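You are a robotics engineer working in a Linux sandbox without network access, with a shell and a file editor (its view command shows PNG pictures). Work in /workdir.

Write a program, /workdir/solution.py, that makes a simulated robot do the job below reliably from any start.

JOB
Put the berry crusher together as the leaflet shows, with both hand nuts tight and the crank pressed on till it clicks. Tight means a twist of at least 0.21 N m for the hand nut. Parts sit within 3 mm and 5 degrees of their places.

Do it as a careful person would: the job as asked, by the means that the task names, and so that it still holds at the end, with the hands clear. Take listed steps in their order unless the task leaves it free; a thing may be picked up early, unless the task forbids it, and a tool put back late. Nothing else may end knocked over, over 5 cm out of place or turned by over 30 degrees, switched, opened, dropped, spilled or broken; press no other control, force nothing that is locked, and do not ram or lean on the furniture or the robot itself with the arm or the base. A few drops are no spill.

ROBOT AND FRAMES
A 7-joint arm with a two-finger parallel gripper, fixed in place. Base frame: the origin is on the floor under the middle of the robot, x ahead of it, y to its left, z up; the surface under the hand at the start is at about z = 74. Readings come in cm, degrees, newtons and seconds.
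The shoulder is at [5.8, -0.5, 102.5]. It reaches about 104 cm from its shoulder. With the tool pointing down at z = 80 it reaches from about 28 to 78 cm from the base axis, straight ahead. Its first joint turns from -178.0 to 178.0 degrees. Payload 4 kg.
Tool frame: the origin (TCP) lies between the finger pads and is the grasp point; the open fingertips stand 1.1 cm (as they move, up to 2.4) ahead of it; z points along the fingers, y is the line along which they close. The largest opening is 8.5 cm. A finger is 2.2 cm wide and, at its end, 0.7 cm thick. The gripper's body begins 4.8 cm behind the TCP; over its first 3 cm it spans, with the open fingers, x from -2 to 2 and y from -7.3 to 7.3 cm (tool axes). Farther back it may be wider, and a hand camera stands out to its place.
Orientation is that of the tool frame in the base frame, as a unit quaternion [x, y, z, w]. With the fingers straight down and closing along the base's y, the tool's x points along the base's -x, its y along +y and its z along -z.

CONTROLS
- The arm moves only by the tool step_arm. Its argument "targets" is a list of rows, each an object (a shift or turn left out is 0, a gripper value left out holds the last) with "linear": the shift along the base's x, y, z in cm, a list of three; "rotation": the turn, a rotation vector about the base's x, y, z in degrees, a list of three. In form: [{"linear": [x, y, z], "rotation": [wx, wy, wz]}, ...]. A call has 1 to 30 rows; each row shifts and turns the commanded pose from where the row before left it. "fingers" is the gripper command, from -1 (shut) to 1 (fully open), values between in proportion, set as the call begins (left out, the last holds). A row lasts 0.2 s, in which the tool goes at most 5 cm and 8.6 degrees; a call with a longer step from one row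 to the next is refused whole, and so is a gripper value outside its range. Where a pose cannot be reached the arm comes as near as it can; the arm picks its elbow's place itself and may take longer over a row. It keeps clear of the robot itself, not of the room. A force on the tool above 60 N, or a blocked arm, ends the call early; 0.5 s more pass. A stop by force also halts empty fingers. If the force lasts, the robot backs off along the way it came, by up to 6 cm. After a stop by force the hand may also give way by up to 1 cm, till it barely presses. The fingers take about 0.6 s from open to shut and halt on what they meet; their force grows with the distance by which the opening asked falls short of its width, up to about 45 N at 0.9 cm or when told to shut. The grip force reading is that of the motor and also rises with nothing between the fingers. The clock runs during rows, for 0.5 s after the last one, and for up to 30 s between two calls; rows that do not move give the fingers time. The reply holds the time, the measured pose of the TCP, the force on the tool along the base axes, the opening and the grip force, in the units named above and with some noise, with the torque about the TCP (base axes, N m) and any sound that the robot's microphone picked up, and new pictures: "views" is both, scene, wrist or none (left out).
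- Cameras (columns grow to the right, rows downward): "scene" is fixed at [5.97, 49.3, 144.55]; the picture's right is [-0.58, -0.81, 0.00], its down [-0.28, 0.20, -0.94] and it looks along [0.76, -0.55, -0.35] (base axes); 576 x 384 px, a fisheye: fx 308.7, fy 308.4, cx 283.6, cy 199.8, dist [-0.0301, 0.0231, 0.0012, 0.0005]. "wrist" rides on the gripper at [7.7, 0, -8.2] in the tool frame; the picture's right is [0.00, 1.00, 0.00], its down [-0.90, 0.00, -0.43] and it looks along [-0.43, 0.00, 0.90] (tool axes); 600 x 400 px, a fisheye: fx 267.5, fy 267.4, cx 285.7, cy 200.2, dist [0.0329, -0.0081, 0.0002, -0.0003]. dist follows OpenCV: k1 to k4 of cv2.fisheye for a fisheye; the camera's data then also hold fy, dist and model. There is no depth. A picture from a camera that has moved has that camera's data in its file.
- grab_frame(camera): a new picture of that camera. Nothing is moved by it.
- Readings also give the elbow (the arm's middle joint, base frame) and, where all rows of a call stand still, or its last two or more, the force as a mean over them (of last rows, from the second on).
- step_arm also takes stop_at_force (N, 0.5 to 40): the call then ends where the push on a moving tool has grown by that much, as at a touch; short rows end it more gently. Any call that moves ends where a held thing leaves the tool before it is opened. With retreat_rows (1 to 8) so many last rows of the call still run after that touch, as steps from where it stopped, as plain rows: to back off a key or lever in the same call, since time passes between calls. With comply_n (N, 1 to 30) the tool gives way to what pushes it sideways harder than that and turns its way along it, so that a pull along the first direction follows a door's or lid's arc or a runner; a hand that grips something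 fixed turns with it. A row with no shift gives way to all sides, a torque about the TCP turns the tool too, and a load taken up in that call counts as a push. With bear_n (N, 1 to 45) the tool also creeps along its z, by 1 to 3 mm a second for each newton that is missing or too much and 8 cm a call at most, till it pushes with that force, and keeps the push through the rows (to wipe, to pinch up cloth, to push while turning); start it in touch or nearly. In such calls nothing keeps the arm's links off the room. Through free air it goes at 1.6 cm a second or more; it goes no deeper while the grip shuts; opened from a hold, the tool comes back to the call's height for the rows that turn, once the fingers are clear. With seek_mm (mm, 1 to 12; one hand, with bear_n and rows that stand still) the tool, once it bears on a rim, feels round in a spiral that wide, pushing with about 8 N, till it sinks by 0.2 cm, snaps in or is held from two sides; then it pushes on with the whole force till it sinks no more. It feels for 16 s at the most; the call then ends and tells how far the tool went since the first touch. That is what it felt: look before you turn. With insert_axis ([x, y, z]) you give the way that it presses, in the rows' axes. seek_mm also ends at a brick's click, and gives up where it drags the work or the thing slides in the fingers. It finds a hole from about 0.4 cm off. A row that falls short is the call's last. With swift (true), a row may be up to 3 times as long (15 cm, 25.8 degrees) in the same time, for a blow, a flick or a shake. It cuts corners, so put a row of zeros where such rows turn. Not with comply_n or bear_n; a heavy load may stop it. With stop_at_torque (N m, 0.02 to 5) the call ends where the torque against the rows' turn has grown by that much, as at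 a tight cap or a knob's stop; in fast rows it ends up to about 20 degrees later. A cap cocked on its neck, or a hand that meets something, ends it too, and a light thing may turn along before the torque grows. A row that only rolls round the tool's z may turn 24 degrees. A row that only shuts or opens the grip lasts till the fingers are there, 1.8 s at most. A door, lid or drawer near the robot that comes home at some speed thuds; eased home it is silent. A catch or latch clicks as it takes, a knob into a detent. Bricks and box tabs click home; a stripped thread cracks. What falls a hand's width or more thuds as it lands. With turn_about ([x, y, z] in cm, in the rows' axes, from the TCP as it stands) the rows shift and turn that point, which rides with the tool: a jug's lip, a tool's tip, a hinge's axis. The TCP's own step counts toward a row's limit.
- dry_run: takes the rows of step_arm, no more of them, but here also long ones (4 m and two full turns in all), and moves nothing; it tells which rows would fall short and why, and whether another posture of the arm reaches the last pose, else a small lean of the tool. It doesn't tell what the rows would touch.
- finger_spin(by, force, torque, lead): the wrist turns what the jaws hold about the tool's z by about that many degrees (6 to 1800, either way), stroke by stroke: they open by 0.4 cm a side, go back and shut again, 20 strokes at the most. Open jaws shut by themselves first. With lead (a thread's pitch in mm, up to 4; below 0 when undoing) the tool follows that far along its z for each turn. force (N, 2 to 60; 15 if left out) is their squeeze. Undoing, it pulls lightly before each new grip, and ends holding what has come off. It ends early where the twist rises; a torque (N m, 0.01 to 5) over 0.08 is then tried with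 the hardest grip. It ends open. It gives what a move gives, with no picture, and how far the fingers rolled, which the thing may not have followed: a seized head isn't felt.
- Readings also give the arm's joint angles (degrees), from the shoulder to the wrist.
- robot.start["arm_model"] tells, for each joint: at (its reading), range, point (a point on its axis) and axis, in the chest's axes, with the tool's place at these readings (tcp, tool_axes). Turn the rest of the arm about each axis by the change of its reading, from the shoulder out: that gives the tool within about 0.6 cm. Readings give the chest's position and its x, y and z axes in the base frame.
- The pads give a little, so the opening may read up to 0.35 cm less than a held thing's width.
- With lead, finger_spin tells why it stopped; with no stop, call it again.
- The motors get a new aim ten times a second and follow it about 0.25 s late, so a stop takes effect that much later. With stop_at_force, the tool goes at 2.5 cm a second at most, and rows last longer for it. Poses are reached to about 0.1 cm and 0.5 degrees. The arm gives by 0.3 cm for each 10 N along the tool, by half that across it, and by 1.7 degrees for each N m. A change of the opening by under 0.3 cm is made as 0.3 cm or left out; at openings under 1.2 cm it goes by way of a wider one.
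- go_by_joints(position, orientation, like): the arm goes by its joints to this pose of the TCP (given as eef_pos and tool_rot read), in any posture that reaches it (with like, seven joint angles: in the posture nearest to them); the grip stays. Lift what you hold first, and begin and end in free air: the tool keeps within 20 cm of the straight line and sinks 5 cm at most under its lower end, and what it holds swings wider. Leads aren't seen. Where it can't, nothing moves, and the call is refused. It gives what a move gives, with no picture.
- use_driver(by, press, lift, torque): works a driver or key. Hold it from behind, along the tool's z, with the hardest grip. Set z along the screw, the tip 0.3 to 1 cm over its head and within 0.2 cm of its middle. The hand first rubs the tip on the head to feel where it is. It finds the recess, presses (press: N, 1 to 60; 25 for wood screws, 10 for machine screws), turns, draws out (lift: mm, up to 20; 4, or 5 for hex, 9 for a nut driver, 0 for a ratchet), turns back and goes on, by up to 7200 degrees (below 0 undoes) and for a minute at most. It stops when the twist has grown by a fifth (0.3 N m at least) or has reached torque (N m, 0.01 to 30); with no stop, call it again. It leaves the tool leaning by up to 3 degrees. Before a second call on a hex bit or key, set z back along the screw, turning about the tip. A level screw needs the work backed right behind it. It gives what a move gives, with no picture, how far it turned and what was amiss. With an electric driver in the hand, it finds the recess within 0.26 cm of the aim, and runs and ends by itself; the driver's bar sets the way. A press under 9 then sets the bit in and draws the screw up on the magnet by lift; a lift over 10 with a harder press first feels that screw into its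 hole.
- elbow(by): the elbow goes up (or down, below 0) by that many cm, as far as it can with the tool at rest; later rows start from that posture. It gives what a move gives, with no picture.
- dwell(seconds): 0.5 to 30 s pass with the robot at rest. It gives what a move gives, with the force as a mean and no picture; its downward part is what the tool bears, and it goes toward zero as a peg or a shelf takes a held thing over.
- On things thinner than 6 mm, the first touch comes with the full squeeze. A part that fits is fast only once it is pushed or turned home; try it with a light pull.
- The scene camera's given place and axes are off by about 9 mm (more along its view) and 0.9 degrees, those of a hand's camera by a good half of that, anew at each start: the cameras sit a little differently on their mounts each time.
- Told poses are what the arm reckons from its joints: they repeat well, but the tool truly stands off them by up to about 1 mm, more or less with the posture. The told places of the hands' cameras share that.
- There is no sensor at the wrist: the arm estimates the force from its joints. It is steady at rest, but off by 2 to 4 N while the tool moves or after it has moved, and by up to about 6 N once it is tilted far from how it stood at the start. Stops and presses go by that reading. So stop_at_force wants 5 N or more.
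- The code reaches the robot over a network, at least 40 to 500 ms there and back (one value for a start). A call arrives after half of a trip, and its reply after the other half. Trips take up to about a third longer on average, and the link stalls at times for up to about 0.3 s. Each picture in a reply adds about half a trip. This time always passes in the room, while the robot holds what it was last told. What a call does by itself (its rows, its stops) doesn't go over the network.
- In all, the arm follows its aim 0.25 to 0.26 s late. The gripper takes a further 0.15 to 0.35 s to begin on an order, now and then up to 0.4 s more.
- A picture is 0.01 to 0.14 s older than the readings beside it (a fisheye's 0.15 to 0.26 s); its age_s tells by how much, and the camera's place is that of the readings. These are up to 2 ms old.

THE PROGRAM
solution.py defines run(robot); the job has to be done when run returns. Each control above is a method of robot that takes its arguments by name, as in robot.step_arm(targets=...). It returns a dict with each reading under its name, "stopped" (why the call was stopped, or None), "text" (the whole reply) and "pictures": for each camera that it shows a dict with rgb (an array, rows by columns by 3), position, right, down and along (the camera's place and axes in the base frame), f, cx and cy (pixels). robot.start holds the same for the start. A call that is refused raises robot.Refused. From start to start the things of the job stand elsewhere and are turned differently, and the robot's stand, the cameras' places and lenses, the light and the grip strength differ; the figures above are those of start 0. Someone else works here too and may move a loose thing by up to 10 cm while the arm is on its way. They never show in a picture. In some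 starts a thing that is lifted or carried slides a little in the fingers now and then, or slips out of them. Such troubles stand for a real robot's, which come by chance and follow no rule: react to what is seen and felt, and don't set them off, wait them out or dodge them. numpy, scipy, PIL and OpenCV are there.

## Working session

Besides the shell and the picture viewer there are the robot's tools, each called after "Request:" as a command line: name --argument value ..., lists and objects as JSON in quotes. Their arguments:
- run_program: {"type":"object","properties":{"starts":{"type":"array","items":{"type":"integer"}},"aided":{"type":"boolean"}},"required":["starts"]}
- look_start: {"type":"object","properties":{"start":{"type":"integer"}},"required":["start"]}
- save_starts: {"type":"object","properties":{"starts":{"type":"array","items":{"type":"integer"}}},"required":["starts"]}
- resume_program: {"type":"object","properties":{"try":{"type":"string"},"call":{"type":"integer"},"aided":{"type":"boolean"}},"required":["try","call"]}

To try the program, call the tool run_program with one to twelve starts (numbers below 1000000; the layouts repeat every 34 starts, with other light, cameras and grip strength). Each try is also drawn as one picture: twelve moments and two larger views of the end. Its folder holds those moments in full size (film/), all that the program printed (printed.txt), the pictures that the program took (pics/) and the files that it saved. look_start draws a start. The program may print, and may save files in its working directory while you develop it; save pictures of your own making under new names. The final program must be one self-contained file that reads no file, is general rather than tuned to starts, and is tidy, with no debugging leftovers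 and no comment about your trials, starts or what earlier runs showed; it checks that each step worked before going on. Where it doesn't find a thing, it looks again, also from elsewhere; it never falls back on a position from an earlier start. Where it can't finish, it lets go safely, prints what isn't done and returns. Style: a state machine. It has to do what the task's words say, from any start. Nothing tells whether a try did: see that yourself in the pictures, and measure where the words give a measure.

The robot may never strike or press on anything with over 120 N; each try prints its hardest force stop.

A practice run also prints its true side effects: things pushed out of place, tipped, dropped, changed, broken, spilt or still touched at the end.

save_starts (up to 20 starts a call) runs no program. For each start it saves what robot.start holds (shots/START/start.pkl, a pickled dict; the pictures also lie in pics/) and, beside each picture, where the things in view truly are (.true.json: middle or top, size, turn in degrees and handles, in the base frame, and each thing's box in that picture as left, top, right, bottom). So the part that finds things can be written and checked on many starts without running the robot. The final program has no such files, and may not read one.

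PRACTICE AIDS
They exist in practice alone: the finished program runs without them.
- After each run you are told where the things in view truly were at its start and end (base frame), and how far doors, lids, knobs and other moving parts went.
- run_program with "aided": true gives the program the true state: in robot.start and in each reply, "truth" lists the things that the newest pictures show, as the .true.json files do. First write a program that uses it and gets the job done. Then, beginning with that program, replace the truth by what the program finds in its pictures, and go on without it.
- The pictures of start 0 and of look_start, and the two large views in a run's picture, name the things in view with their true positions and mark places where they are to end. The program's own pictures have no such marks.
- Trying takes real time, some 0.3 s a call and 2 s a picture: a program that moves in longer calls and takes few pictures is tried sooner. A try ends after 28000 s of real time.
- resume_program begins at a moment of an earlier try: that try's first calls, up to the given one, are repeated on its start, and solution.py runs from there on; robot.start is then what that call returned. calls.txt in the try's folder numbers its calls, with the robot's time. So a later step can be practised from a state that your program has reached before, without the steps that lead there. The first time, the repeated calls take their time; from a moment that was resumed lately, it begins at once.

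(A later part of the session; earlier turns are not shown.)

```bash
cd /workdir && cat src/e_scene.py
```

```text
# ------------------------------------------------------- things on the table

FAINT_FIT, FAIR_FIT, GOOD_FIT = 0.33, 0.5, 0.72

# The directions of a part that can point up when it rests on the table, each with the number of regrasps
# that it takes to get it upright from there.
SIDES = {'bearing': ((Z, 0), (X, 1), (Y, 1), (-Z, 2)), 'keeper': ((Z, 0), (Y, 1), (X, 2), (-Z, 2)),
         'nut': ((Z, 0), ((0.97, 0, 0.24), 1), (-Z, 2)), 'board': ((Z, 0), (Y, 1), (X, 2)),
         'crank': (((1, 0, -0.053), 0), ((-1, 0, -0.053), 0), ((0, -0.93, 0.367), 1))}

# The axis about which a part looks the same after each turn of so many degrees, apart from the upright one.
SYMMETRIES = {'board': (X, 180), 'idle roller': (Y, 3), 'drive roller': (Y, 3)}

Stance = collections.namedtuple('Stance', 'pose turns')
Body = collections.namedtuple('Body', 'model pose')


def lying(model, up):
    """The pose of a model that lies on the table with that direction of its own pointing up."""
    R = Rotation.align_vectors([Z], [up])[0].as_matrix()
    return pose(-R @ model.centre * [1, 1, 0] - Z * (model.vertices @ R[2]).min(), R)


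class Thing:
    """A part or holder: its model, the colour and height that give it away, and its pose once found."""

    def __init__(self, name, model, colour, height, period=360):
        self.name, self.model, self.colour, self.height, self.period = name, model, colour, height, period
        self.pose, self.last_seen, self.false_trails, self.fitted = None, None, [], False
        self.holder, self.home, self.in_holder = None, None, None
        self.sides = [Stance(lying(model, up), turns) for up, turns in SIDES.get(name, [(Z, 0)])]
        self.stances = [Stance(side.pose @ pose(turn=spin), side.turns) for side in self.sides
                        for spin in range(0, 360, period if abs(side.pose[2, 2]) < 0.9 else 360)]

    def held_by(self, holder, T):
        self.holder, self.home, self.in_holder = holder, holder, T
        return self

    @property
    def middle(self):
        return apply(self.pose, self.model.centre)

    @property
    def turns(self):
        """How many regrasps it takes to get it upright."""
        return max(self.stances, key=lambda s: s.pose[2, :3] @ self.pose[2, :3]).turns if self.stances else 0

    def levelled(self, T, table_z):
        """The most upright of the poses that look like this one, set square on the table if it is nearly so."""
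        centre, (axis, step) = self.model.centre, SYMMETRIES.get(self.name, (Z, 360))
        T = max((turned_about(T, rot(T[:3, :3] @ axis * angle), centre) for angle in range(0, 360, step)),
                key=lambda twin: twin[2, 2])
        for stance in self.stances:
            up, rise = T[:3, :3] @ stance.pose[2, :3], apply(T, centre)[2] - table_z - apply(stance.pose, centre)[2]
            if up[2] > math.cos(math.radians(5)) and rise < 0.3:
                return backed(turned_about(T, Rotation.align_vectors([Z], [up])[0].as_matrix(), centre), Z, rise)
        return T


class Scene:
    """Everything that stands on the table, and the search for it in the pictures."""
    CELL, REACH = 0.5, 90.0

    def __init__(self, shoulder):
        self.shoulder = shoulder
        self.frame = Thing('frame', frame_model(), 'green', 6)
        self.leaflet = Thing('leaflet', leaflet_model(), 'white', 0)
        self.cradle = cradle = Thing('cradle', cradle_model(), 'wood', 1.5)
        rest = Thing('crank rest', rest_model(), 'red', 8.8)
        stand = Thing('board stand', stand_model(), 'wood', 2.4, 180)
        bearing, board, keeper, nut = bearing_model(), board_model(), keeper_model(), nut_model()
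        self.things = [
            self.frame, self.leaflet, Thing('hopper', hopper_model(), 'red', 3.6, 180), cradle, rest, stand,
            Thing('idle roller', roller_model('black', 8.15), 'black', 3, 180).held_by(cradle, pose((-3.8, 0, 3.2))),
            Thing('drive roller', roller_model('steel', 10.15), 'steel', 3).held_by(cradle, pose((3.8, 0, 3.2))),
            Thing('crank', crank_model(), 'red', 1.3).held_by(rest, pose((0, 0, 8.3))),
            *(Thing('board', board, 'white', 0.4, 180).held_by(stand, pose((s * 2.21, 0, 0.8))) for s in SIGNS),
            *(Thing('bearing', bearing, 'brass', 1.8, 180) for _ in range(4)),
            *(Thing('nut', nut, 'black', 2.4, 72) for _ in range(2)),
            *(Thing('keeper', keeper, 'steel', 1.6, 180) for _ in range(2))]
        self.parts = [t for t in self.things if t not in (self.frame, self.leaflet, cradle, rest, stand)]
        self.cells = self.bare = self.top = self.explained = None
        self.sights = weakref.WeakKeyDictionary()

    def named(self, name):
        return [t for t in self.things if t.name == name]

    def members(self, holder):
        return [t for t in self.things if t.holder is holder]

    def missing(self):
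        return [t for t in self.things[2:] if t.pose is None and t.holder is None]

    def loose(self):
        """What stands on the table by itself, and could be moved by someone."""
        return [t for t in self.things[2:] if t.pose is not None and t.holder is None and not t.fitted]

    def others(self, *but, near=None, within=30.0):
        """(model, pose) of all that is found, but for the things named."""
        return [Body(t.model, t.pose) for t in self.things if t.pose is not None and t not in but
                and (near is None or np.linalg.norm(t.middle - near) < within + t.model.radius)]

    def put(self, thing, T):
        thing.pose = T
        for member in self.members(thing):
            member.pose = None if T is None else T @ member.in_holder

    def whole_model(self, thing):
        """The thing with all that it holds."""
        members = [(m.model, m.in_holder) for m in self.members(thing)]
        return group_model((thing.model, np.eye(4)), *members) if members else thing.model

    def open_cells(self, view, others):
        """The cells of the table's grid that a view shows."""
        points = self.cells.reshape(-1, 3) + Z
        known = self.sights.setdefault(view, {})
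        if not known:
            index = np.flatnonzero(np.linalg.norm(points - view.camera[:3, 3], axis=1) < 60)
            known['all'] = index[view.shows(points[index])]
        index, hidden = known['all'], np.zeros(len(known['all']), bool)
        for model, T in others:
            if T.tobytes() not in known:
                known[T.tobytes()] = model.hides(apply(inv(T), points[index]), apply(inv(T), view.camera[:3, 3]), 0.3)
            hidden |= known[T.tobytes()]
        return index[~hidden]

    def heat(self, views, colour, height, others):
        """A map of the table: how much each spot, at that height, shows the colour in all views of it."""
        points = self.cells.reshape(-1, 3) + height * Z
        total, weight = np.zeros(len(points)), np.full(len(points), 0.05)
        for view in views:
            index = self.open_cells(view, others)
            if len(index):
                nearness = (30 / np.linalg.norm(points[index] - view.camera[:3, 3], axis=1)) ** 3
                total[index] += nearness * sample(view.colours[colour], view.project(points[index])) / 100
                weight[index] += nearness
        return (total / weight).reshape(self.cells.shape[:2]).astype(np.float32)

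    def map_table(self, views):
        """Lay a grid round the frame, and mark where it shows bare table."""
        ticks = [np.arange(-half, half, self.CELL) for half in (45, 70)]
        local = np.stack([*np.meshgrid(*ticks, indexing='ij'), np.zeros((len(ticks[0]), len(ticks[1])))], axis=-1)
        self.cells = apply(self.frame.pose, local)
        self.bare = self.heat(views, 'table', 0, [(self.frame.model, self.frame.pose)])
        clear = cv2.morphologyEx((self.bare > 0.6).astype(np.uint8), cv2.MORPH_OPEN, np.ones((5, 5)))
        _, labels, stats, _ = cv2.connectedComponentsWithStats(clear)
        rows, columns = np.nonzero(labels == 1 + stats[1:, cv2.CC_STAT_AREA].argmax())
        self.top = np.zeros(self.bare.shape, bool)
        self.top[rows.min() + 3:rows.max() - 2, columns.min() + 6:columns.max() - 3] = True
        self.top &= np.linalg.norm((self.cells - self.shoulder)[..., :2], axis=2) < self.REACH

    def on_map(self, image, points):
        local = apply(inv(self.frame.pose), points)[..., :2] - apply(inv(self.frame.pose), self.cells[0, 0])[:2]
        cell = np.clip(np.rint(local / self.CELL).astype(int), 0, np.array(image.shape) - 1)
        return image[cell[..., 0], cell[..., 1]]

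    def is_between_ends(self, point):
        """Whether a point lies between the table's ends; past them a wall may stand."""
        return self.on_map(self.top.any(axis=0, keepdims=True), point)

    def covered(self, things, margin=0.0):
        """A map of the table: where these things stand."""
        mask, origin = np.zeros(self.bare.shape, np.uint8), apply(inv(self.frame.pose), self.cells[0, 0])
        for thing in things:
            if thing.pose is not None:
                corners = (apply(inv(self.frame.pose) @ thing.pose, thing.model.vertices) - origin) / self.CELL
                cv2.fillConvexPoly(mask, cv2.convexHull(np.rint(corners[:, 1::-1]).astype(np.int32)), 1)
        return cv2.distanceTransform(1 - mask, cv2.DIST_L2, 5) * self.CELL <= margin

    def room(self, but, clear_of=None):
        """A map of the table: how far each spot is from anything else, known or unknown."""
        free = self.explained & ~self.covered(t for t in self.things if t is not but)
        if clear_of:
            free &= ~self.covered([clear_of], 3)
        return cv2.distanceTransform(free.astype(np.uint8), cv2.DIST_L2, 5) * self.CELL

    def take_stock(self, views):
        """Find what is still missing, and mark where the table holds nothing else."""
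        self.map_table(views)
        self.find_leaflet(views)
        for thing in self.missing():
            self.find(views, thing)
        self.explained = self.top & ((self.bare > 0.4) | self.covered(self.things, 4))

    def find_leaflet(self, views):
        """Its foot is the one long straight edge with bare table in front and at both ends."""
        along = np.linspace(-19.5, 19.5, 27)
        front = [(x, y, 0) for x in (-0.5, -2) for y in along]
        ends = [(x, s * y, 0) for x in (0.5, 1.5) for y in (22, 23.5) for s in SIGNS]
        sheet = [(x, y, 0) for x in (0.5, 2) for y in along]
        shifts = (level_grid(16, 0.5) + 22 * X) @ self.frame.pose[:3, :3].T
        best = (-np.inf, None)
        for yaw in range(-40, 41, 2):
            T = self.frame.pose @ pose(turn=yaw)
            score = sum(w * self.on_map(self.bare, apply(T, p) + shifts[:, None]).mean(axis=1)
                        for w, p in ((1, front), (0.5, ends), (-1.5, sheet)))
            best = best_of([best, (score.max(), nudged(T, np.r_[shifts[score.argmax()], 0, 0, 0]))])
        if best[0] > 0.5:
            self.leaflet.pose = refine(views, self.leaflet.model, best[1], ON_TABLE, self.others(self.leaflet))
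            local = apply(inv(self.leaflet.pose), self.cells)
            self.top &= (local[..., 0] < -1.5) | (np.abs(local[..., 1]) > 23)

    def spots(self, views, thing, model, others, near=None):
        """The likeliest places of a thing, going by its colour."""
        size = max(3, round(0.9 * min(np.ptp(model.vertices[:, :2], axis=0)) / self.CELL) | 1)
        heat = self.heat(views, thing.colour, thing.height, others) * self.top
        if near is not None:
            heat *= np.linalg.norm((self.cells - near)[..., :2], axis=2) < 15
        heat, found = smeared(heat, size) - smeared(heat, 3 * size), []
        while len(found) < 8 and heat.max() > max(0.03, 0.15 * found[0][1] if found else 0):
            found.append((self.cells[np.unravel_index(heat.argmax(), heat.shape)], heat.max()))
            heat[np.linalg.norm(self.cells - found[-1][0], axis=2) < max(2.5, 0.8 * model.radius)] = 0
        return [spot for spot, _ in found]

    @staticmethod
    def best_views(views, probe, others):
        """The three views that show these points best."""
        merit = [v.shows(probe, others).mean() ** 2 / np.linalg.norm(v.camera[:3, 3] - probe[0]) for v in views]
        return [views[k] for k in np.argsort(merit)[::-1][:3]]

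    @staticmethod
    def overlap(model, T, others):
        """The greatest share of a model that lies inside one of the others."""
        inner = apply(T, model.face_points - 0.12 * model.face_normals)
        return max([other.contains(apply(inv(at), inner)).mean() for other, at in others], default=0.0)

    def match(self, views, thing, model, side, spot, most_overlap=0.1):
        """The best fit of a thing's model that rests on one of its sides near a spot: (quality from 0 to 1, pose)."""
        others = self.others(thing, *self.members(thing), near=spot, within=15)
        views = self.best_views(views, spot + apply(side.pose, model.probe), others)
        fine = min(1.0, np.linalg.norm(views[0].camera[:3, 3] - spot) / 30)
        span = np.linalg.norm(np.ptp(apply(side.pose, model.vertices)[:, :2], axis=0)) / 2
        circle = thing.period if abs(side.pose[2, 2]) > 0.9 else 360
        starts = [pose(spot, yaw) @ side.pose for yaw in np.arange(0, circle, fine * min(15, math.degrees(0.7 / span)))]
        rough = search(views[:1], model, starts, level_grid(0.8 + 0.3 * span, fine * (0.25 + 0.02 * span)), others)
        best = (0.0, None)
        for _, T in search(views, model, [T for _, T in rough[:8]], level_grid(0.6, fine * 0.2), others)[:3]:
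            T = refine(views, model, T, ON_TABLE, others)
            if self.overlap(model, T, others) < most_overlap:
                best = best_of([best, (quality(views, model, T, others) - 0.02 * side.turns, T)])
        return best

    def match_freely(self, views, part, guesses):
        """The best fit of a part in any attitude, since it may lie on or against something: (quality, pose)."""
        model, others = part.model, self.others(part, near=part.middle, within=15)
        views = self.best_views(views, apply(part.pose, model.probe), others)
        sight = unit(views[0].camera[:3, 3] - part.middle)
        starts = [pose(part.middle - R @ model.centre, R) for R in Rotation.random(700, 0).as_matrix()]
        rough = search(views[:1], model, starts, level_grid(0.8 + 0.2 * model.radius, 0.2), others)
        fits = [T for _, T in rough[:30]] + guesses
        for angle, depth, keep in ((12, 2.0, 12), (8, 0.8, 6), (4, 0.4, 4)):
            shifts = np.vstack([level_grid(angle / 30, angle / 60) + sight * d for d in np.linspace(-depth, depth, 13)])
            turns = [rot(axis * angle) for axis in (0 * X, X, Y, Z, -X, -Y, -Z)]
            tried = [search(views, model, [turned_about(T, R, model.centre) for R in turns], shifts, others)[0]
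                     for T in fits]
            fits = [T for _, T in sorted(tried, key=lambda fit: -fit[0])[:keep]]
        fits = [refine(views, model, T, FREE, others, reaches=(6, 5, 4, 3, 2, 2)) for T in fits]
        floor = self.frame.pose[2, 3] - 0.3
        return best_of([(0.0, None)] + [
            (quality(views, model, T, others), T) for T in fits
            if apply(T, model.vertices)[:, 2].min() > floor and self.overlap(model, T, others) < 0.1])

    def find(self, views, thing, near=None, fallen=False):
        """Search the views for one thing; a part that has fallen may lie on any side, or not quite level."""
        model, best = self.whole_model(thing), (FAINT_FIT if fallen else FAIR_FIT, None)
        for spot in self.spots(views, thing, model, self.others(thing, *self.members(thing)), near):
            doubt = 0.15 * sum(np.linalg.norm((spot - trail)[:2]) < model.radius + 1 for trail in thing.false_trails)
            for side in thing.sides if fallen else thing.sides[:1]:
                fit, T = self.match(views, thing, model, side, spot, 0.35 if fallen else 0.1)
                best = best_of([best, (fit - doubt, T)])
            if best[0] > GOOD_FIT:
                break
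        self.put(thing, best[1])
        return best[1] is not None

    def settle(self, views, part):
        """Tell from close views how a part lies. Gives False if nothing fits."""
        spot = np.r_[part.middle[:2], self.frame.pose[2, 3]]
        level = [self.match(views, part, part.model, side, spot) for side in part.sides]
        fit, T = best_of([*level, self.match_freely(views, part, [part.pose] + [T for fit, T in level if fit > 0])])
        if fit < FAIR_FIT:
            part.false_trails.append(spot)
        part.pose = None if fit < FAIR_FIT else part.levelled(T, spot[2])
        return part.pose is not None

    def confirm(self, views, thing, enough, just_seen=False):
        """Fit a thing anew at or near its known pose. Gives False if the views don't show it there well enough."""
        others = self.others(thing, near=thing.middle, within=10)
        spread = np.minimum(ON_TABLE, np.repeat([0.1, 2.0], 3)) if just_seen else ON_TABLE
        T = refine(views, thing.model, thing.pose, spread, others, reaches=(3, 2, 2))
        options = [(quality(views, thing.model, T, others, enough_seen=0.3), T)]
        doubt = 0.3 if just_seen else max(0.15, 0.6 * (1 - options[0][0])) if options[0][0] > enough else 0.07
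        starts = [turned_about(thing.pose, rot(Z * yaw), thing.model.centre) for yaw in range(-9, 10, 3)]
        for _, T in search(views, thing.model, starts, level_grid(2, 0.1), others)[:3]:
            T = refine(views, thing.model, T, ON_TABLE, others)
            options.append((quality(views, thing.model, T, others) - doubt, T))
        fit, T = best_of(options)
        if fit > enough:
            thing.pose = T
        return fit > enough

    def in_sight(self, eye, thing):
        """The share of a thing that nothing else on the table hides from there."""
        points = apply(thing.pose, thing.model.probe)
        hidden = [model.hides(apply(inv(T), points), apply(inv(T), eye))
                  for model, T in self.others(thing, near=thing.middle, within=15)]
        return 1 - np.any(hidden, axis=0).mean()

    def seems_gone(self, view, thing):
        """Whether a view shows a thing's place well, and the thing isn't there."""
        others = self.others(thing, near=thing.middle, within=10)
        edges, colour, share = agreement([view], thing.model, thing.pose, others)
        return share > 0.8 and edges < 0.3 and colour < 0.3

    def find_again(self, views, thing, near=None):
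        """Follow a thing to where it has been moved, if the views show that."""
        known = thing.pose
        if not self.find(views, thing, near):
            self.put(thing, known)

    def find_at_home(self, views, part, near):
        """Search for a part in its holder, which may have been moved with it."""
        known, part.holder = part.home.pose, part.home
        self.find_again(views, part.home, near)
        if part.pose is None or not self.confirm(views, part, (FAIR_FIT + GOOD_FIT) / 2):
            part.holder = part.pose = None
            self.put(part.home, known)
        return part.pose is not None

    def forget(self, thing):
        if thing.pose is not None:
            thing.last_seen = thing.middle
        self.put(thing, None)
```

```bash
cd /workdir && cat src/f_plan.py
```

```text
# ------------------------------------------------------------ grasp planning

# across: the part's axis along which the pads close; point: the middle of the pinch; depth: of the fingertips beyond
# it; final: the part can be fitted with this grip; round_: the pinch may be rolled about the part's own axis;
# cost: grows as a grip gets slighter, as it must be where there is little room.
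Grip = collections.namedtuple('Grip', 'across point depth width opening final round_ cost', defaults=(False, False, 0))

GRIPS = {
    'bearing': (Grip(X, (0, 0, 2.3), 1.1, 2.0, 3.8, True), Grip(X, (0, 0, 1.1), 1.1, 2.0, 3.8),
                Grip(Y, (0, 0, 2.0), 1.0, 3.1, 4.8), Grip(Z, (0, 0, 1.71), 1.0, 3.4, 5.0),
                Grip(Z, (0, 0, 1.71), -0.6, 3.4, 4.4, cost=300),
                *(Grip(X, (0, y, z), 0.3, 2.0, 3.0, cost=300) for y in (-1.1, 1.1) for z in (0.6, 2.8))),
    'board': (Grip(X, (0, 0, 4.5), 1.0, 0.45, 2.2, True), Grip(Z, (0, 0, 2.775), 1.0, 5.55, 7.0),
              *(Grip(X, (0, y, z), 1.0, 0.45, 2.2) for y, z in ((0, 1.05), (3.8, 2.775), (-3.8, 2.775)))),
    'idle roller': (Grip(X, (0, 0, 0), 0.5, 4.38, 5.8, True, True),),
    'drive roller': (Grip(X, (0, 0, 0), 0.5, 4.38, 5.8, True, True),),
    'keeper': (Grip(X, (0, 0, 1.45), 0.42, 1.8, 3.4, True), Grip(Z, (0, 2.37, 0.95), 1.0, 1.9, 3.4),
               *(Grip(X, (0, y, 1.35), 0.3, 1.8, 2.8, cost=300) for y in (-3.4, 3.4))),
    'nut': (Grip(X, (0.09, 0, 2.0), 0.8, 2.57, 4.2, True), Grip(Y, (0.3, 0, 2.0), 0.8, 2.62, 4.2)),
    'hopper': (Grip(Y, (0, 0, 5.9), 1.2, 7.6, FULL_OPENING, True),),
    'crank': (*(Grip(X, (0, -0.1 - out, 0), 0.42, 2.6, 4.2 - 0.4 * out, True, True, 70 * out)
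                for out in (0, 0.6, 1.2, 1.5, 1.7, 1.9)), Grip(Z, (0, 0.85, 0), 0.42, 2.6, 3.8, True, True),
              Grip(Y, (0, 0, 0), 0.6, 2.8, 4.2), Grip(Y, (0, -1.02, -3.1), 0.6, 0.75, 2.2),
              Grip(X, (0, -1.02, -3.1), 0.6, 1.47, 3.0),
              *(Grip(across, (0, -4.2, -5.7), 0.7, 2.0, 3.4, False, True, 30) for across in (X, Z))),
    'cradle': tuple(Grip(Y, (0, y, 2.9), 0.7, 1.2, 3.2, True) for y in (-5.4, 5.4))}

# place: the part's pose in the frame's axes; way: the direction in which it goes in;
# entry: how far before its place it can first touch; short: how far before its place the fingers must let go.
Step = collections.namedtuple('Step', 'name place entry short way', defaults=(0.0, -Z))

STEPS = (
    *(Step('bearing', pose((sx * NOTCH_X, sy * WALL_Y, NOTCH_FLOOR), 90), 3.3) for sx, sy in CORNERS),
    *(Step('board', pose((sx * GROOVE_X, 0, GROOVE_FLOOR)), 5.55) for sx in SIGNS),
    Step('idle roller', pose((NOTCH_X, 0, SHAFT_Z)), 3.8, 2.1),
    Step('drive roller', pose((-NOTCH_X, 0, SHAFT_Z)), 3.8, 2.1),
    *(Step('keeper', pose((0, sy * WALL_Y, 10.3), 90), 2.2) for sy in SIGNS),
    *(Step('nut', pose((0, sy * WALL_Y, 12.2)), 1.2) for sy in SIGNS),
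    Step('hopper', pose((0, 0, WALL_TOP)), 3.1),
    Step('crank', pose((-NOTCH_X, -9.75, SHAFT_Z)), 1.8, way=Y))

# tool: its pose in the part's axes; aligned: that pose once the pads have squared the part up.
Pinch = collections.namedtuple('Pinch', 'grip tool aligned cost final')

# pick: the tool's pose on the table; in_hand: the part's pose in the tool frame; goal: where the part is to go.
Plan = collections.namedtuple('Plan', 'thing grip pick in_hand goal final')


def lean_of(tool):
    return 180 - tilt_of(tool)


@functools.lru_cache(maxsize=None)
def pinches(name):
    """All ways to pinch a part."""
    found, spins = [], range(0, 360, 72 if name == 'nut' else 360)
    for grip in GRIPS[name]:
        ahead = -X if grip.across[2] else -Z
        rolls = (0, 10, -10, 20, -20, 30, -30) if grip.round_ else (0, 7, -7, 14, -14) if grip.width < 5 else (0,)
        for side, pitch, roll in itertools.product(SIGNS, range(-180, 180, 6), rolls):
            square = np.array([np.cross(side * grip.across, ahead), side * grip.across, ahead]).T
            tool, aligned = (backed(pose(grip.point, R), R[:, 2], fingertip(grip.width) - grip.depth) for R in (
                square @ rot(X * r) @ rot(-Y * pitch) for r in (roll, roll * (grip.round_ and name == 'crank'))))
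            askew = 0 if grip.round_ else abs(roll)
            final = grip.final and (grip.round_ or name == 'board' or (not askew and -27 < pitch < 15))
            cost = grip.cost + 3 * askew + 0.5 * max(0, pitch) * final
            found += [Pinch(grip, pose(turn=spin) @ tool, pose(turn=spin) @ aligned, cost, final) for spin in spins]
    return found


def fits_round(thing, pinch):
    """Whether nothing but the pads' faces touches the thing."""
    return thing.model.depth(apply(pinch.aligned, hand_points(round(pinch.grip.width + 0.5, 1)))).min() > 0.05


def table_gap(tool, width):
    """The height of the hand's lowest point, for a pose given over the table's top."""
    return (hand_points(round(width, 1)) @ tool[2, :3]).min() + tool[2, 3]


class Planner:
    """Chooses grasps that the arm reaches and that keep the hand clear of everything else."""
    RELEASE, TABLE_GAP, MOST_LEAN = 0.8, 0.12, 56

    def __init__(self, kinematics, scene):
        self.kinematics, self.scene = kinematics, scene

    @property
    def table(self):
        return pose(self.scene.frame.pose[2, 3] * Z)

    def clearance(self, tool, width, *but):
        """The gap between the hand and the nearest thing."""
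        points, gap = apply(tool, hand_points(round(width, 1))), np.inf
        for model, T in self.scene.others(*but):
            local = apply(inv(T), points)
            local = local[np.linalg.norm(local - model.centre, axis=1) < model.radius + 2.5]
            if len(local):
                gap = min(gap, model.depth(local).min())
        return gap

    def reaches(self, *poses):
        return (all(map(self.kinematics.is_easy, poses)) and self.kinematics.joints(poses[0]) is not None
                and self.scene.is_between_ends(self.kinematics.wrist(poses[0])))

    def can_pick(self, thing, grip, tool, least=0.1):
        """Gives the gap that is left round the hand, or 0 where it is under the least or the arm doesn't reach."""
        near, gap = backed(tool, tool[:3, 2], 6), np.inf
        if not all(map(self.kinematics.is_easy, (tool, backed(tool, -Z, 4), near))):
            return 0.0
        for T in (tool, backed(tool, tool[:3, 2], 2.5), near, backed(near, -Z, 3.5), backed(near, -Z, 7)):
            gap = min(gap, self.clearance(T, grip.opening, thing))
            if gap < least:
                return 0.0
        return gap if self.reaches(tool) else 0.0

    def can_visit(self, tool, width):
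        return self.reaches(tool) and all(self.clearance(backed(tool, -Z, up), width) > 2 for up in (0, 3, 6, 9))

    def can_fit(self, thing, step, grip, in_hand, goal):
        way = self.scene.frame.pose[:3, :3] @ step.way
        tool = backed(goal @ inv(in_hand), way, step.short)
        if lean_of(tool) > (1 if thing.name == 'nut' else 33):
            return False
        hover = backed(tool, way, step.entry - step.short + 0.6)
        return self.reaches(tool, hover) and all(
            self.clearance(T, min(FULL_OPENING, grip.width + self.RELEASE), thing) > -0.02 for T in (tool, hover))

    def goals(self, thing, step):
        """The part's place, in each of the ways round that fit. The crank can also go on with its arm swung aside."""
        turns = [Z * angle for angle in range(0, 360, 18 if thing.name == 'nut' else thing.period)]
        turns += [Y * s * swing for swing in (30, 60, 90) for s in SIGNS if thing.name == 'crank']
        return [self.scene.frame.pose @ step.place @ pose(turn=rot(turn)) for turn in turns]

    def twist(self, tool):
        """How far the last joint stands from its middle."""
        return abs(self.kinematics.polar(tool)[3])

    def awkwardness(self, step, goal, tool):
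        if step.name == 'crank':
            wanted = self.scene.frame.pose @ pointing_down((0, 0, 0), -90, 12)
            return 1.5 * apart(wanted, pose(turn=tool[:3, :3]))[1] + 20 * (tilt_of(goal) > 5)
        return lean_of(tool) + 0.1 * self.twist(tool)

    def off_table(self, pinch, *rests):
        """The pinch, shifted to keep the hand off the table with the part at rest in these poses; or None."""
        for rest, at_pick in zip(rests, (True, False)):
            tool = rest @ (pinch.tool if at_pick else pinch.aligned)
            if lean_of(tool) > self.MOST_LEAN:
                return None
            lift = max(0.0, self.TABLE_GAP - min(table_gap(tool, w) for w in (pinch.grip.width, pinch.grip.opening)))
            if lift > (1.2 if not pinch.final or lean_of(tool) > 33 else 0.2):
                return None
            shift = pose(lift * rest[2, :3])
            pinch = pinch._replace(tool=shift @ pinch.tool, aligned=shift @ pinch.aligned, cost=pinch.cost + 10 * lift)
        return pinch

    def options(self, thing, rest, step, most_turns):
        """Ways to take a part from a pose of rest to its place or a stance: (cost, pinch, goal), the best first."""
        goals, detour, found = self.goals(thing, step) if step else (), 160 if thing.holder else 60, []
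        for pinch in pinches(thing.name):
            if rest[2, :3] @ pinch.tool[:3, 2] > -0.5:
                continue
            for stance in thing.stances:
                level = abs(stance.pose[2, :3] @ pinch.aligned[:3, 1]) < 0.1
                both = level and stance.turns <= most_turns and self.off_table(pinch, rest, stance.pose)
                if both:
                    leans = lean_of(rest @ both.tool), lean_of(stance.pose @ both.aligned)
                    found.append((detour + 150 * stance.turns + both.cost + max(leans), both, stance))
            pinch = goals and pinch.final and self.off_table(pinch, rest)
            for goal in (g for g in goals if pinch and g[2, :3] @ pinch.aligned[:3, 2] < -0.83):
                cost = pinch.cost + lean_of(rest @ pinch.tool) + self.awkwardness(step, goal, goal @ pinch.aligned)
                found.append((cost, pinch, goal))
        return sorted(found, key=lambda option: option[0])

    def plan(self, thing, step=None, clear_of=None):
        """The best grasp with which the part can be fitted, or else set down where it is better to take."""
        gaps, searches, best = {}, collections.Counter(), (np.inf, None)
        for cost, pinch, goal in self.options(thing, inv(self.table) @ thing.pose, step, thing.turns):
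            if cost >= best[0]:
                break
            tool, in_hand, final = thing.pose @ pinch.tool, inv(pinch.aligned), not isinstance(goal, Stance)
            if id(pinch) not in gaps:
                gaps[id(pinch)] = fits_round(thing, pinch) and self.can_pick(thing, pinch.grip, tool)
            cost += 40 * max(0.0, 0.7 - gaps[id(pinch)]) + 0.03 * self.twist(tool)
            if not gaps[id(pinch)] or cost >= best[0] or searches[id(goal)] >= 4:
                continue
            if not final:
                searches[id(goal)] += 1
                goal = self.spot_for(thing, pinch.grip, in_hand, goal, step, clear_of)
            if goal is not None and (not final or self.can_fit(thing, step, pinch.grip, in_hand, goal)):
                best = (cost, Plan(thing, pinch.grip, tool, in_hand, goal, final))
        return best

    def clearing(self, part):
        """A grasp that takes the nearest loose part away from one that can't be got at; or None."""
        def gap(other):
            return other.model.depth(apply(inv(other.pose) @ part.pose, part.model.probe)).min()

        neighbours = [t for t in self.scene.loose() if t in self.scene.parts and t is not part and gap(t) < 3]
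        return next(filter(None, (self.plan(t, clear_of=part)[1] for t in sorted(neighbours, key=gap))), None)

    def is_in_the_way(self, holder, step):
        """Whether a step's part would meet a holder on its way in."""
        points = self.scene.named(step.name)[0].model.face_points
        path = [self.scene.frame.pose @ backed(step.place, step.way, d) for d in np.linspace(0, step.entry + 0.45, 4)]
        return holder.pose is not None and any(
            holder.model.depth(apply(inv(holder.pose) @ T, points)).min() < 0.3 for T in path)

    def shifting(self, thing, goal):
        """A grasp with which a thing can be moved to a goal nearby without lifting it; or None."""
        def cost(pinch):
            return pinch.cost + max(lean_of(T @ pinch.tool) for T in (thing.pose, goal))

        for pinch in sorted((p for p in pinches(thing.name) if p.final), key=cost)[:200]:
            if fits_round(thing, pinch) and all(self.can_pick(thing, pinch.grip, T @ pinch.tool, 0.3)
                                                for T in (thing.pose, goal)):
                return Plan(thing, pinch.grip, thing.pose @ pinch.tool, inv(pinch.aligned), goal, False)
        return None

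    def sliding(self, holder, wanted, clear_of=None):
        """A grasp that slides a holder over the table, as near to a wanted pose as there is room; or None."""
        room, footprint = self.scene.room(holder, clear_of), apply(wanted, holder.model.points[::4])
        free = [s for s in level_grid(9, 0.25) if self.scene.on_map(room, footprint + s).min() > 0.6]
        return self.shifting(holder, backed(wanted, min(free, key=np.linalg.norm), -1)) if free else None

    def spot_for(self, thing, grip, in_hand, stance, step, clear_of=None):
        """A pose on bare table, in easy reach, at which a part can be set down in this stance and taken anew."""
        scene, room = self.scene, self.scene.room(thing, clear_of)
        onward = list({id(p): p for _, p, _ in self.options(thing, stance.pose, step, stance.turns - 1)}.values())[:6]
        half = np.ptp(apply(stance.pose, thing.model.vertices)[:, :2], axis=0) / 2
        radius = np.linalg.norm((scene.cells - self.kinematics.shoulder)[..., :2], axis=2)
        inland = cv2.distanceTransform(scene.top.astype(np.uint8), cv2.DIST_L2, 5) * scene.CELL
        cost = np.linalg.norm(scene.cells - thing.middle, axis=2)
        cost -= 6 * np.minimum(room, half.max() + 4) + 3 * np.minimum(inland, 12)
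        cost[(room < half.min() + 1.5) | (radius < 36) | (radius > (76 if clear_of else 68))] = np.inf
        second_best = None
        while np.isfinite(cost.min()):
            spot = scene.cells[np.unravel_index(cost.argmin(), cost.shape)]
            goals = [pose(spot, self.kinematics.azimuth(spot) + yaw) @ stance.pose for yaw in range(0, 360, 20)]
            for goal in sorted(goals, key=lambda g: self.strain(g @ inv(in_hand))):
                if scene.on_map(room, apply(goal, thing.model.vertices)).min() >= 1.5 \
                        and self.can_pick(thing, grip, goal @ inv(in_hand), 0.5):
                    if not onward or any(self.can_pick(thing, p.grip, goal @ p.tool, 0.7) for p in onward):
                        return goal
                    if second_best is None and (stance.turns != thing.turns or not stance.turns):
                        second_best = goal
            cost[np.linalg.norm(scene.cells - spot, axis=2) < 4] = np.inf
        return second_best

    def strain(self, tool):
        """How far a pose is from the easy ones, with the fingers down or outward and the wrist untwisted."""
        outward = rot(Z * self.kinematics.azimuth(tool[:3, 3])) @ X
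        return self.twist(tool) - 300 * (tool[:3, 2] @ outward)

    def resting_place(self, thing, grip, in_hand, step):
        """Where a part can be set down as it lies in the hand, upright if that can be; or None."""
        for stance in thing.stances:
            tool = stance.pose @ inv(in_hand)
            if lean_of(tool) < self.MOST_LEAN and table_gap(tool, grip.width) > -0.5:
                goal = self.spot_for(thing, grip, in_hand, stance, step)
                if goal is not None:
                    return goal
        return None
```

```bash
cd /workdir && sed -i 's/(((1, 0, -0.053), 0), ((-1, 0, -0.053), 0)/(((1, 0, 0.055), 0), ((-1, 0, 0.055), 0)/' src/e_scene.py && grep -n "'crank': (((1" src/e_scene.py && ./build.sh dev/t_log.py && cat dev/resurvey.py && cat dev/t_log.py && ls runs | tail -30
```

```text
9:         'crank': (((1, 0, 0.055), 0), ((-1, 0, 0.055), 0), ((0, -0.93, 0.367), 1))}
exec(open('/workdir/dev/harness.py').read())
for run in sys.argv[1:] or RUNS:
    for n,job,d in jobs(run,'choose'):
        sc=job.scene; old=[(t.name,t.pose) for t in sc.things]; t0=time.time()
        for t in sc.things[1:]: t.pose=None
        sc.take_stock(job.views); out=[]
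        for t in sc.things[2:]:
            if t.pose is None: out.append(t.name+' MISSING'); continue
            e=min((np.linalg.norm(t.pose[:3,3]-T[:3,3]),abs(wrap(yaw_of(t.pose)-yaw_of(T),t.period))) for nm,T in old if nm==t.name and T is not None)
            if e[0]>0.15 or e[1]>3: out.append('%s %.2f %.0f'%(t.name,*e))
        print(run,'%.0fs'%(time.time()-t0),out,flush=True); break


# ===== development logging (not part of the final program)
import pickle,time,traceback
np.set_printoptions(suppress=True,precision=2,linewidth=200)
STOP_AFTER=None; LOG=[]; VERBOSE=True; LINES=[]; CALLS=[]
def say(*a): LINES.append(' '.join(str(x) for x in a))
def d6(A,B):
    "B relative to A, in A's axes"
    D=inv(A)@B; return '%s %s'%(D[:3,3].round(2),rotvec(D).round(1))
class Spy:
    def __init__(s,robot): s._r=robot; s.start=robot.start; s.Refused=robot.Refused; s.n=0; s.job=None
    def __getattr__(s,name):
        def f(**k):
            try: r=getattr(s._r,name)(**k)
            except s.Refused as e: say('    REFUSED',name,str(e)[:300]); raise
            s.n+=1; j=s.job
            CALLS.append((s.n,name,k,{a:b for a,b in r.items() if a not in('pictures','truth')}))
            extra={a:round(b,2) if isinstance(b,float) else b for a,b in k.items() if a not in('targets','position','orientation','like')}
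            if r.get('stopped') or name not in ('step_arm','elbow','go_by_joints') or any(a in k for a in('stop_at_force','bear_n','comply_n','fingers','stop_at_torque')) or name!='elbow' and any(w in r['text'] for w in('heard','sound','thud','click','reach')):
                say('    #%d'%s.n,name,extra,len(k.get('targets',[])),'z %.2f'%r['eef_pos'][2],'F',r.get('mean force',r['wrist_force']),'Tz',r['wrist_torque'][2],'w',r['width'],'g',r['grip_force'],'|',(r.get('stopped') or '')[:45],' / '.join(l for l in r['text'].splitlines() if not l.startswith(('t:','eef_pos','tool_rot','wrist_','width','grip_force','joint angles','elbow:','chest','mean force','joints allow','stopped in')))[:300])
            if 'wrist' in (r.get('pictures') or {}) and j is not None:
                LOG.append(dict(n=s.n,state=j.state_name,pic=r['pictures']['wrist'],width=r['width'],truth=r.get('truth'),step=len(j.to_do),in_hand=j.in_hand,thing=None if j.plan is None else j.scene.things.index(j.plan.thing),poses=[t.pose for t in j.scene.things],fitted=[t.fitted for t in j.scene.things]))
            return r
        return f
def _wrap(name):
    f=getattr(Assembly,name)
    def g(self,*a,**k):
        self.state_name=name; t0=time.process_time(); n0=self.arm.robot.n
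        if name=='choose' and STOP_AFTER is not None and len(STEPS)-len(self.to_do)>=STOP_AFTER: return None
        say('>',name,'#%d t=%.0f'%(n0,self.arm.reply['t']),self.to_do[0].name if self.to_do else '')
        if name in ODD: EVENTS.append('%s#%d(%s)'%(name,n0,self.to_do[0].name if self.to_do else ''))
        SNAPS.append((n0,name,snapshot(self)))
        if name in HOOKS:
            out=HOOKS[name](self)
            if out: return out
        out=f(self,*a,**k); F=self.scene.frame.pose
        if name=='calibrate_camera': say('  frame',F[:3,3],round(yaw_of(F),2),'mount',d6(self.rig.told,self.rig.camera))
        if name=='survey': say('  missing',[t.name for t in self.scene.missing()],'leaflet',self.scene.leaflet.pose is not None)
        if name=='choose' and self.plan and self.to_do: p=self.plan; say('  at',p.thing.middle,'final',p.final,'' if p.final else 'up %s -> %s at %s'%(p.thing.pose[2,:3],p.goal[2,:3],p.goal[:3,3]),'lean %.0f/%.0f'%(lean_of(p.pick),lean_of(p.goal@inv(p.in_hand))),'cpu %.1f'%(time.process_time()-t0))
        if name=='grasp' and self.arm.held_width: G=self.plan.in_hand; H=self.in_hand; v=self.arm.view; say('  gripped',(H-G)[:3,3],rotvec(H[:3,:3]@G[:3,:3].T).round(1),'w',self.arm.held_width,np.array(agreement([v],self.thing.model,v.tool@H,self.scene.others(self.thing))))
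        if name=='inspect' and self.thing.pose is not None: say('  q %.2f'%quality([self.arm.view],self.thing.model,self.thing.pose,self.scene.others(self.thing)),self.thing.middle,round(yaw_of(self.thing.pose),1))
        if name in('look_for','examine'): t=self.lost; say('  found',None if t.pose is None else (t.middle,t.pose[2,:3],round(yaw_of(t.pose))),'last',t.last_seen,'cpu %.1f'%(time.process_time()-t0))
        if name=='check_crank': say('  swing',d6(F@STEPS[-1].place,self.thing.pose),'q %.2f'%quality([self.arm.view],self.thing.model,self.thing.pose,self.scene.others(self.thing)))
        if name in('clear_way','put_cradle_back') and self.plan: say('  cradle',self.plan.thing.middle,'by',between(self.plan.thing.pose,self.plan.goal))
        if name=='align' and self.plan.final: say('  frame_here',d6(F,self.frame_here),'off',d6(self.tool_at_mouth(),self.arm.tool))
        if name in('insert','set_down','tighten','press'): say('  left %.2f'%self.left_to_go(),'off',d6(self.tool_at(0),self.arm.tool))
        return out
    g.__name__=name; setattr(Assembly,name,g)
ODD=('look_for','withdraw','dropped','back_off','unjam','set_aside','unscrew','clear_way','shift'); EVENTS=[]; HOOKS={}
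for _n,_f in list(vars(Assembly).items()):
    if callable(_f) and _f.__code__.co_argcount==1 and _n not in('run','left_to_go','tool_hovering','tool_at_mouth'): _wrap(_n)
_mh=Assembly.measure_hold
def _measure(self,view):
    G=self.in_hand; _mh(self,view); H=self.in_hand; c=self.thing.model.centre; ok=apart(G,H).max()>1e-3
    say('  hold slid',ok,view.tool[:3,:3]@(apply(H,c)-apply(G,c)),rotvec(H[:3,:3]@G[:3,:3].T).round(1),np.array(agreement([view],self.thing.model,view.tool@H)),'was %.2f'%agreement([view],self.thing.model,view.tool@G)[0])
    if ok: EVENTS.append('slid#%d(%s %.2f %.0f)'%(self.arm.robot.n,self.thing.name,np.linalg.norm(apply(H,c)-apply(G,c)),apart(H,G)[1]))
Assembly.measure_hold=_measure
_sf=Assembly.seat_fits
def _seat(self,view):
    a,b=_sf(self,view); say('  seated %.2f'%a[0],d6(self.plan.goal,a[1]),'proud %.2f at %.1f'%(b[0],(self.plan.goal-b[1])[:3,3]@self.way))
    if a[0]<max(0.55,b[0]-0.08): EVENTS.append('doubt#%d(%s %.2f %.2f)'%(self.arm.robot.n,self.thing.name,a[0],b[0]))
    return a,b
Assembly.seat_fits=_seat
SNAPS=[]
def snapshot(j):
    sc=j.scene; ix=lambda t: None if t is None else sc.things.index(t)
    plain={k:v for k,v in vars(j).items() if k not in('arm','scene','kinematics','rig','planner','views','to_do','plan','tries','lost')}
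    return dict(plain=plain,left=len(j.to_do),tries=dict(j.tries),plan=None if j.plan is None else (ix(j.plan.thing),tuple(j.plan.grip),*j.plan[2:]),lost=ix(j.lost),held=j.arm.held_width,
        things=[({k:v for k,v in vars(t).items() if k not in('holder','model','home','sides','stances')},ix(t.holder)) for t in sc.things],maps=(sc.cells,sc.bare,sc.top,sc.explained),
        rig=dict(vars(j.rig)),correction=j.arm.correction,commanded=j.arm.commanded,heard=j.arm.heard,pic=len(LOG)-1)
def restore(j,s,d):
    sc=j.scene; vars(j).update(s['plain']); j.to_do=list(STEPS[len(STEPS)-s['left']:]); j.tries=collections.Counter(s['tries'])
    for t,(v,h) in zip(sc.things,s['things']): vars(t).update(v); t.holder=None if h is None else sc.things[h]
    if s['plan']: j.plan=Plan(sc.things[s['plan'][0]],Grip(*s['plan'][1]),*s['plan'][2:])
    j.arm.held_width=s.get('held'); j.lost=None if s.get('lost') is None else sc.things[s['lost']]
    sc.cells,sc.bare,sc.top,sc.explained=(*s['maps'],None)[:4]; vars(j.rig).update(s['rig']); j.arm.correction=s['correction']; j.arm.commanded=s['commanded']; j.arm.heard=s['heard']
    LOG[:]=d['log'][:s['pic']+1]; j.arm.view=View(j.rig,LOG[-1]['pic'],LOG[-1]['width'])
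    j.views=[View(j.rig,e['pic'],e['width']) for e in LOG if e['state'] in('find_frame','calibrate_camera','survey')]
def run(robot):
    import glob
    spy=Spy(robot); state=None; first=robot.start
    if robot.start['t']>0:
        when=lambda l: float(open('/workdir/runs/%s/calls.txt'%l.split()[0]).read().splitlines()[int(l.split()[1])-1].split()[1])
        head,*code=min(open('/workdir/dev/resume.txt').read().splitlines(),key=lambda l:abs(when(l)-robot.start['t'])).split(' ; '); run_,n,*want=head.split(); d=pickle.load(open(glob.glob(f'/workdir/runs/{run_}*/log.pkl')[0],'rb'))
        spy.start=first=d['start']; job=Assembly(spy); n0,state,snap=[x for x in d['snaps'] if x[0]==int(n) and (not want or x[1]==want[0])][0]
        restore(job,snap,d); job.arm._note(dict(robot.start,pictures={})); spy.n=n0; SNAPS[:]=[x for x in d['snaps'] if x[0]<n0]; CALLS[:]=d['calls'][:n0]
        if len(want)>1: state=want[1]
        job.first_state=getattr(job,state); exec('\n'.join(code),globals(),dict(job=job))
    else: job=Assembly(spy)
    spy.job=job; job.state_name='start'
    try:
        if state: job.find_frame_,job.find_frame=job.find_frame,vars(job).pop('first_state')
        job.run()
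    except Exception as e:
        say(traceback.format_exc()[-900:]); print('FAILED',repr(e)); SNAPS.append((spy.n,'end',snapshot(job)))
        try: job.arm.look()
        except Exception: pass
    print('left',len(job.to_do),'cpu %.0f'%time.process_time(),*EVENTS)
    open('log.txt','w').write('\n'.join(LINES)+'\n')
    for x in SNAPS:
        for k in('find_frame','find_frame_'): x[2]['plain'].pop(k,None)
    pickle.dump(dict(log=LOG,calls=CALLS,snaps=SNAPS,start=dict(first),camera=job.rig.camera,told=job.rig.told,F=job.scene.frame.pose,colour=job.rig.table_colour),open('log.pkl','wb'))
028_start102
028_start103
028_start105
028_start106
028_start107
028_start108
028_start109
028_start110
028_start111
028_start113
028_start114
028_start115
029_start0
029_start12
029_start14
029_start3
029_start7
029_start8
030_start136
030_start139
030_start143
030_start144
030_start148
030_start150
030_start152
030_start154
031_start148
032_start139
033_start150
034_start148
```

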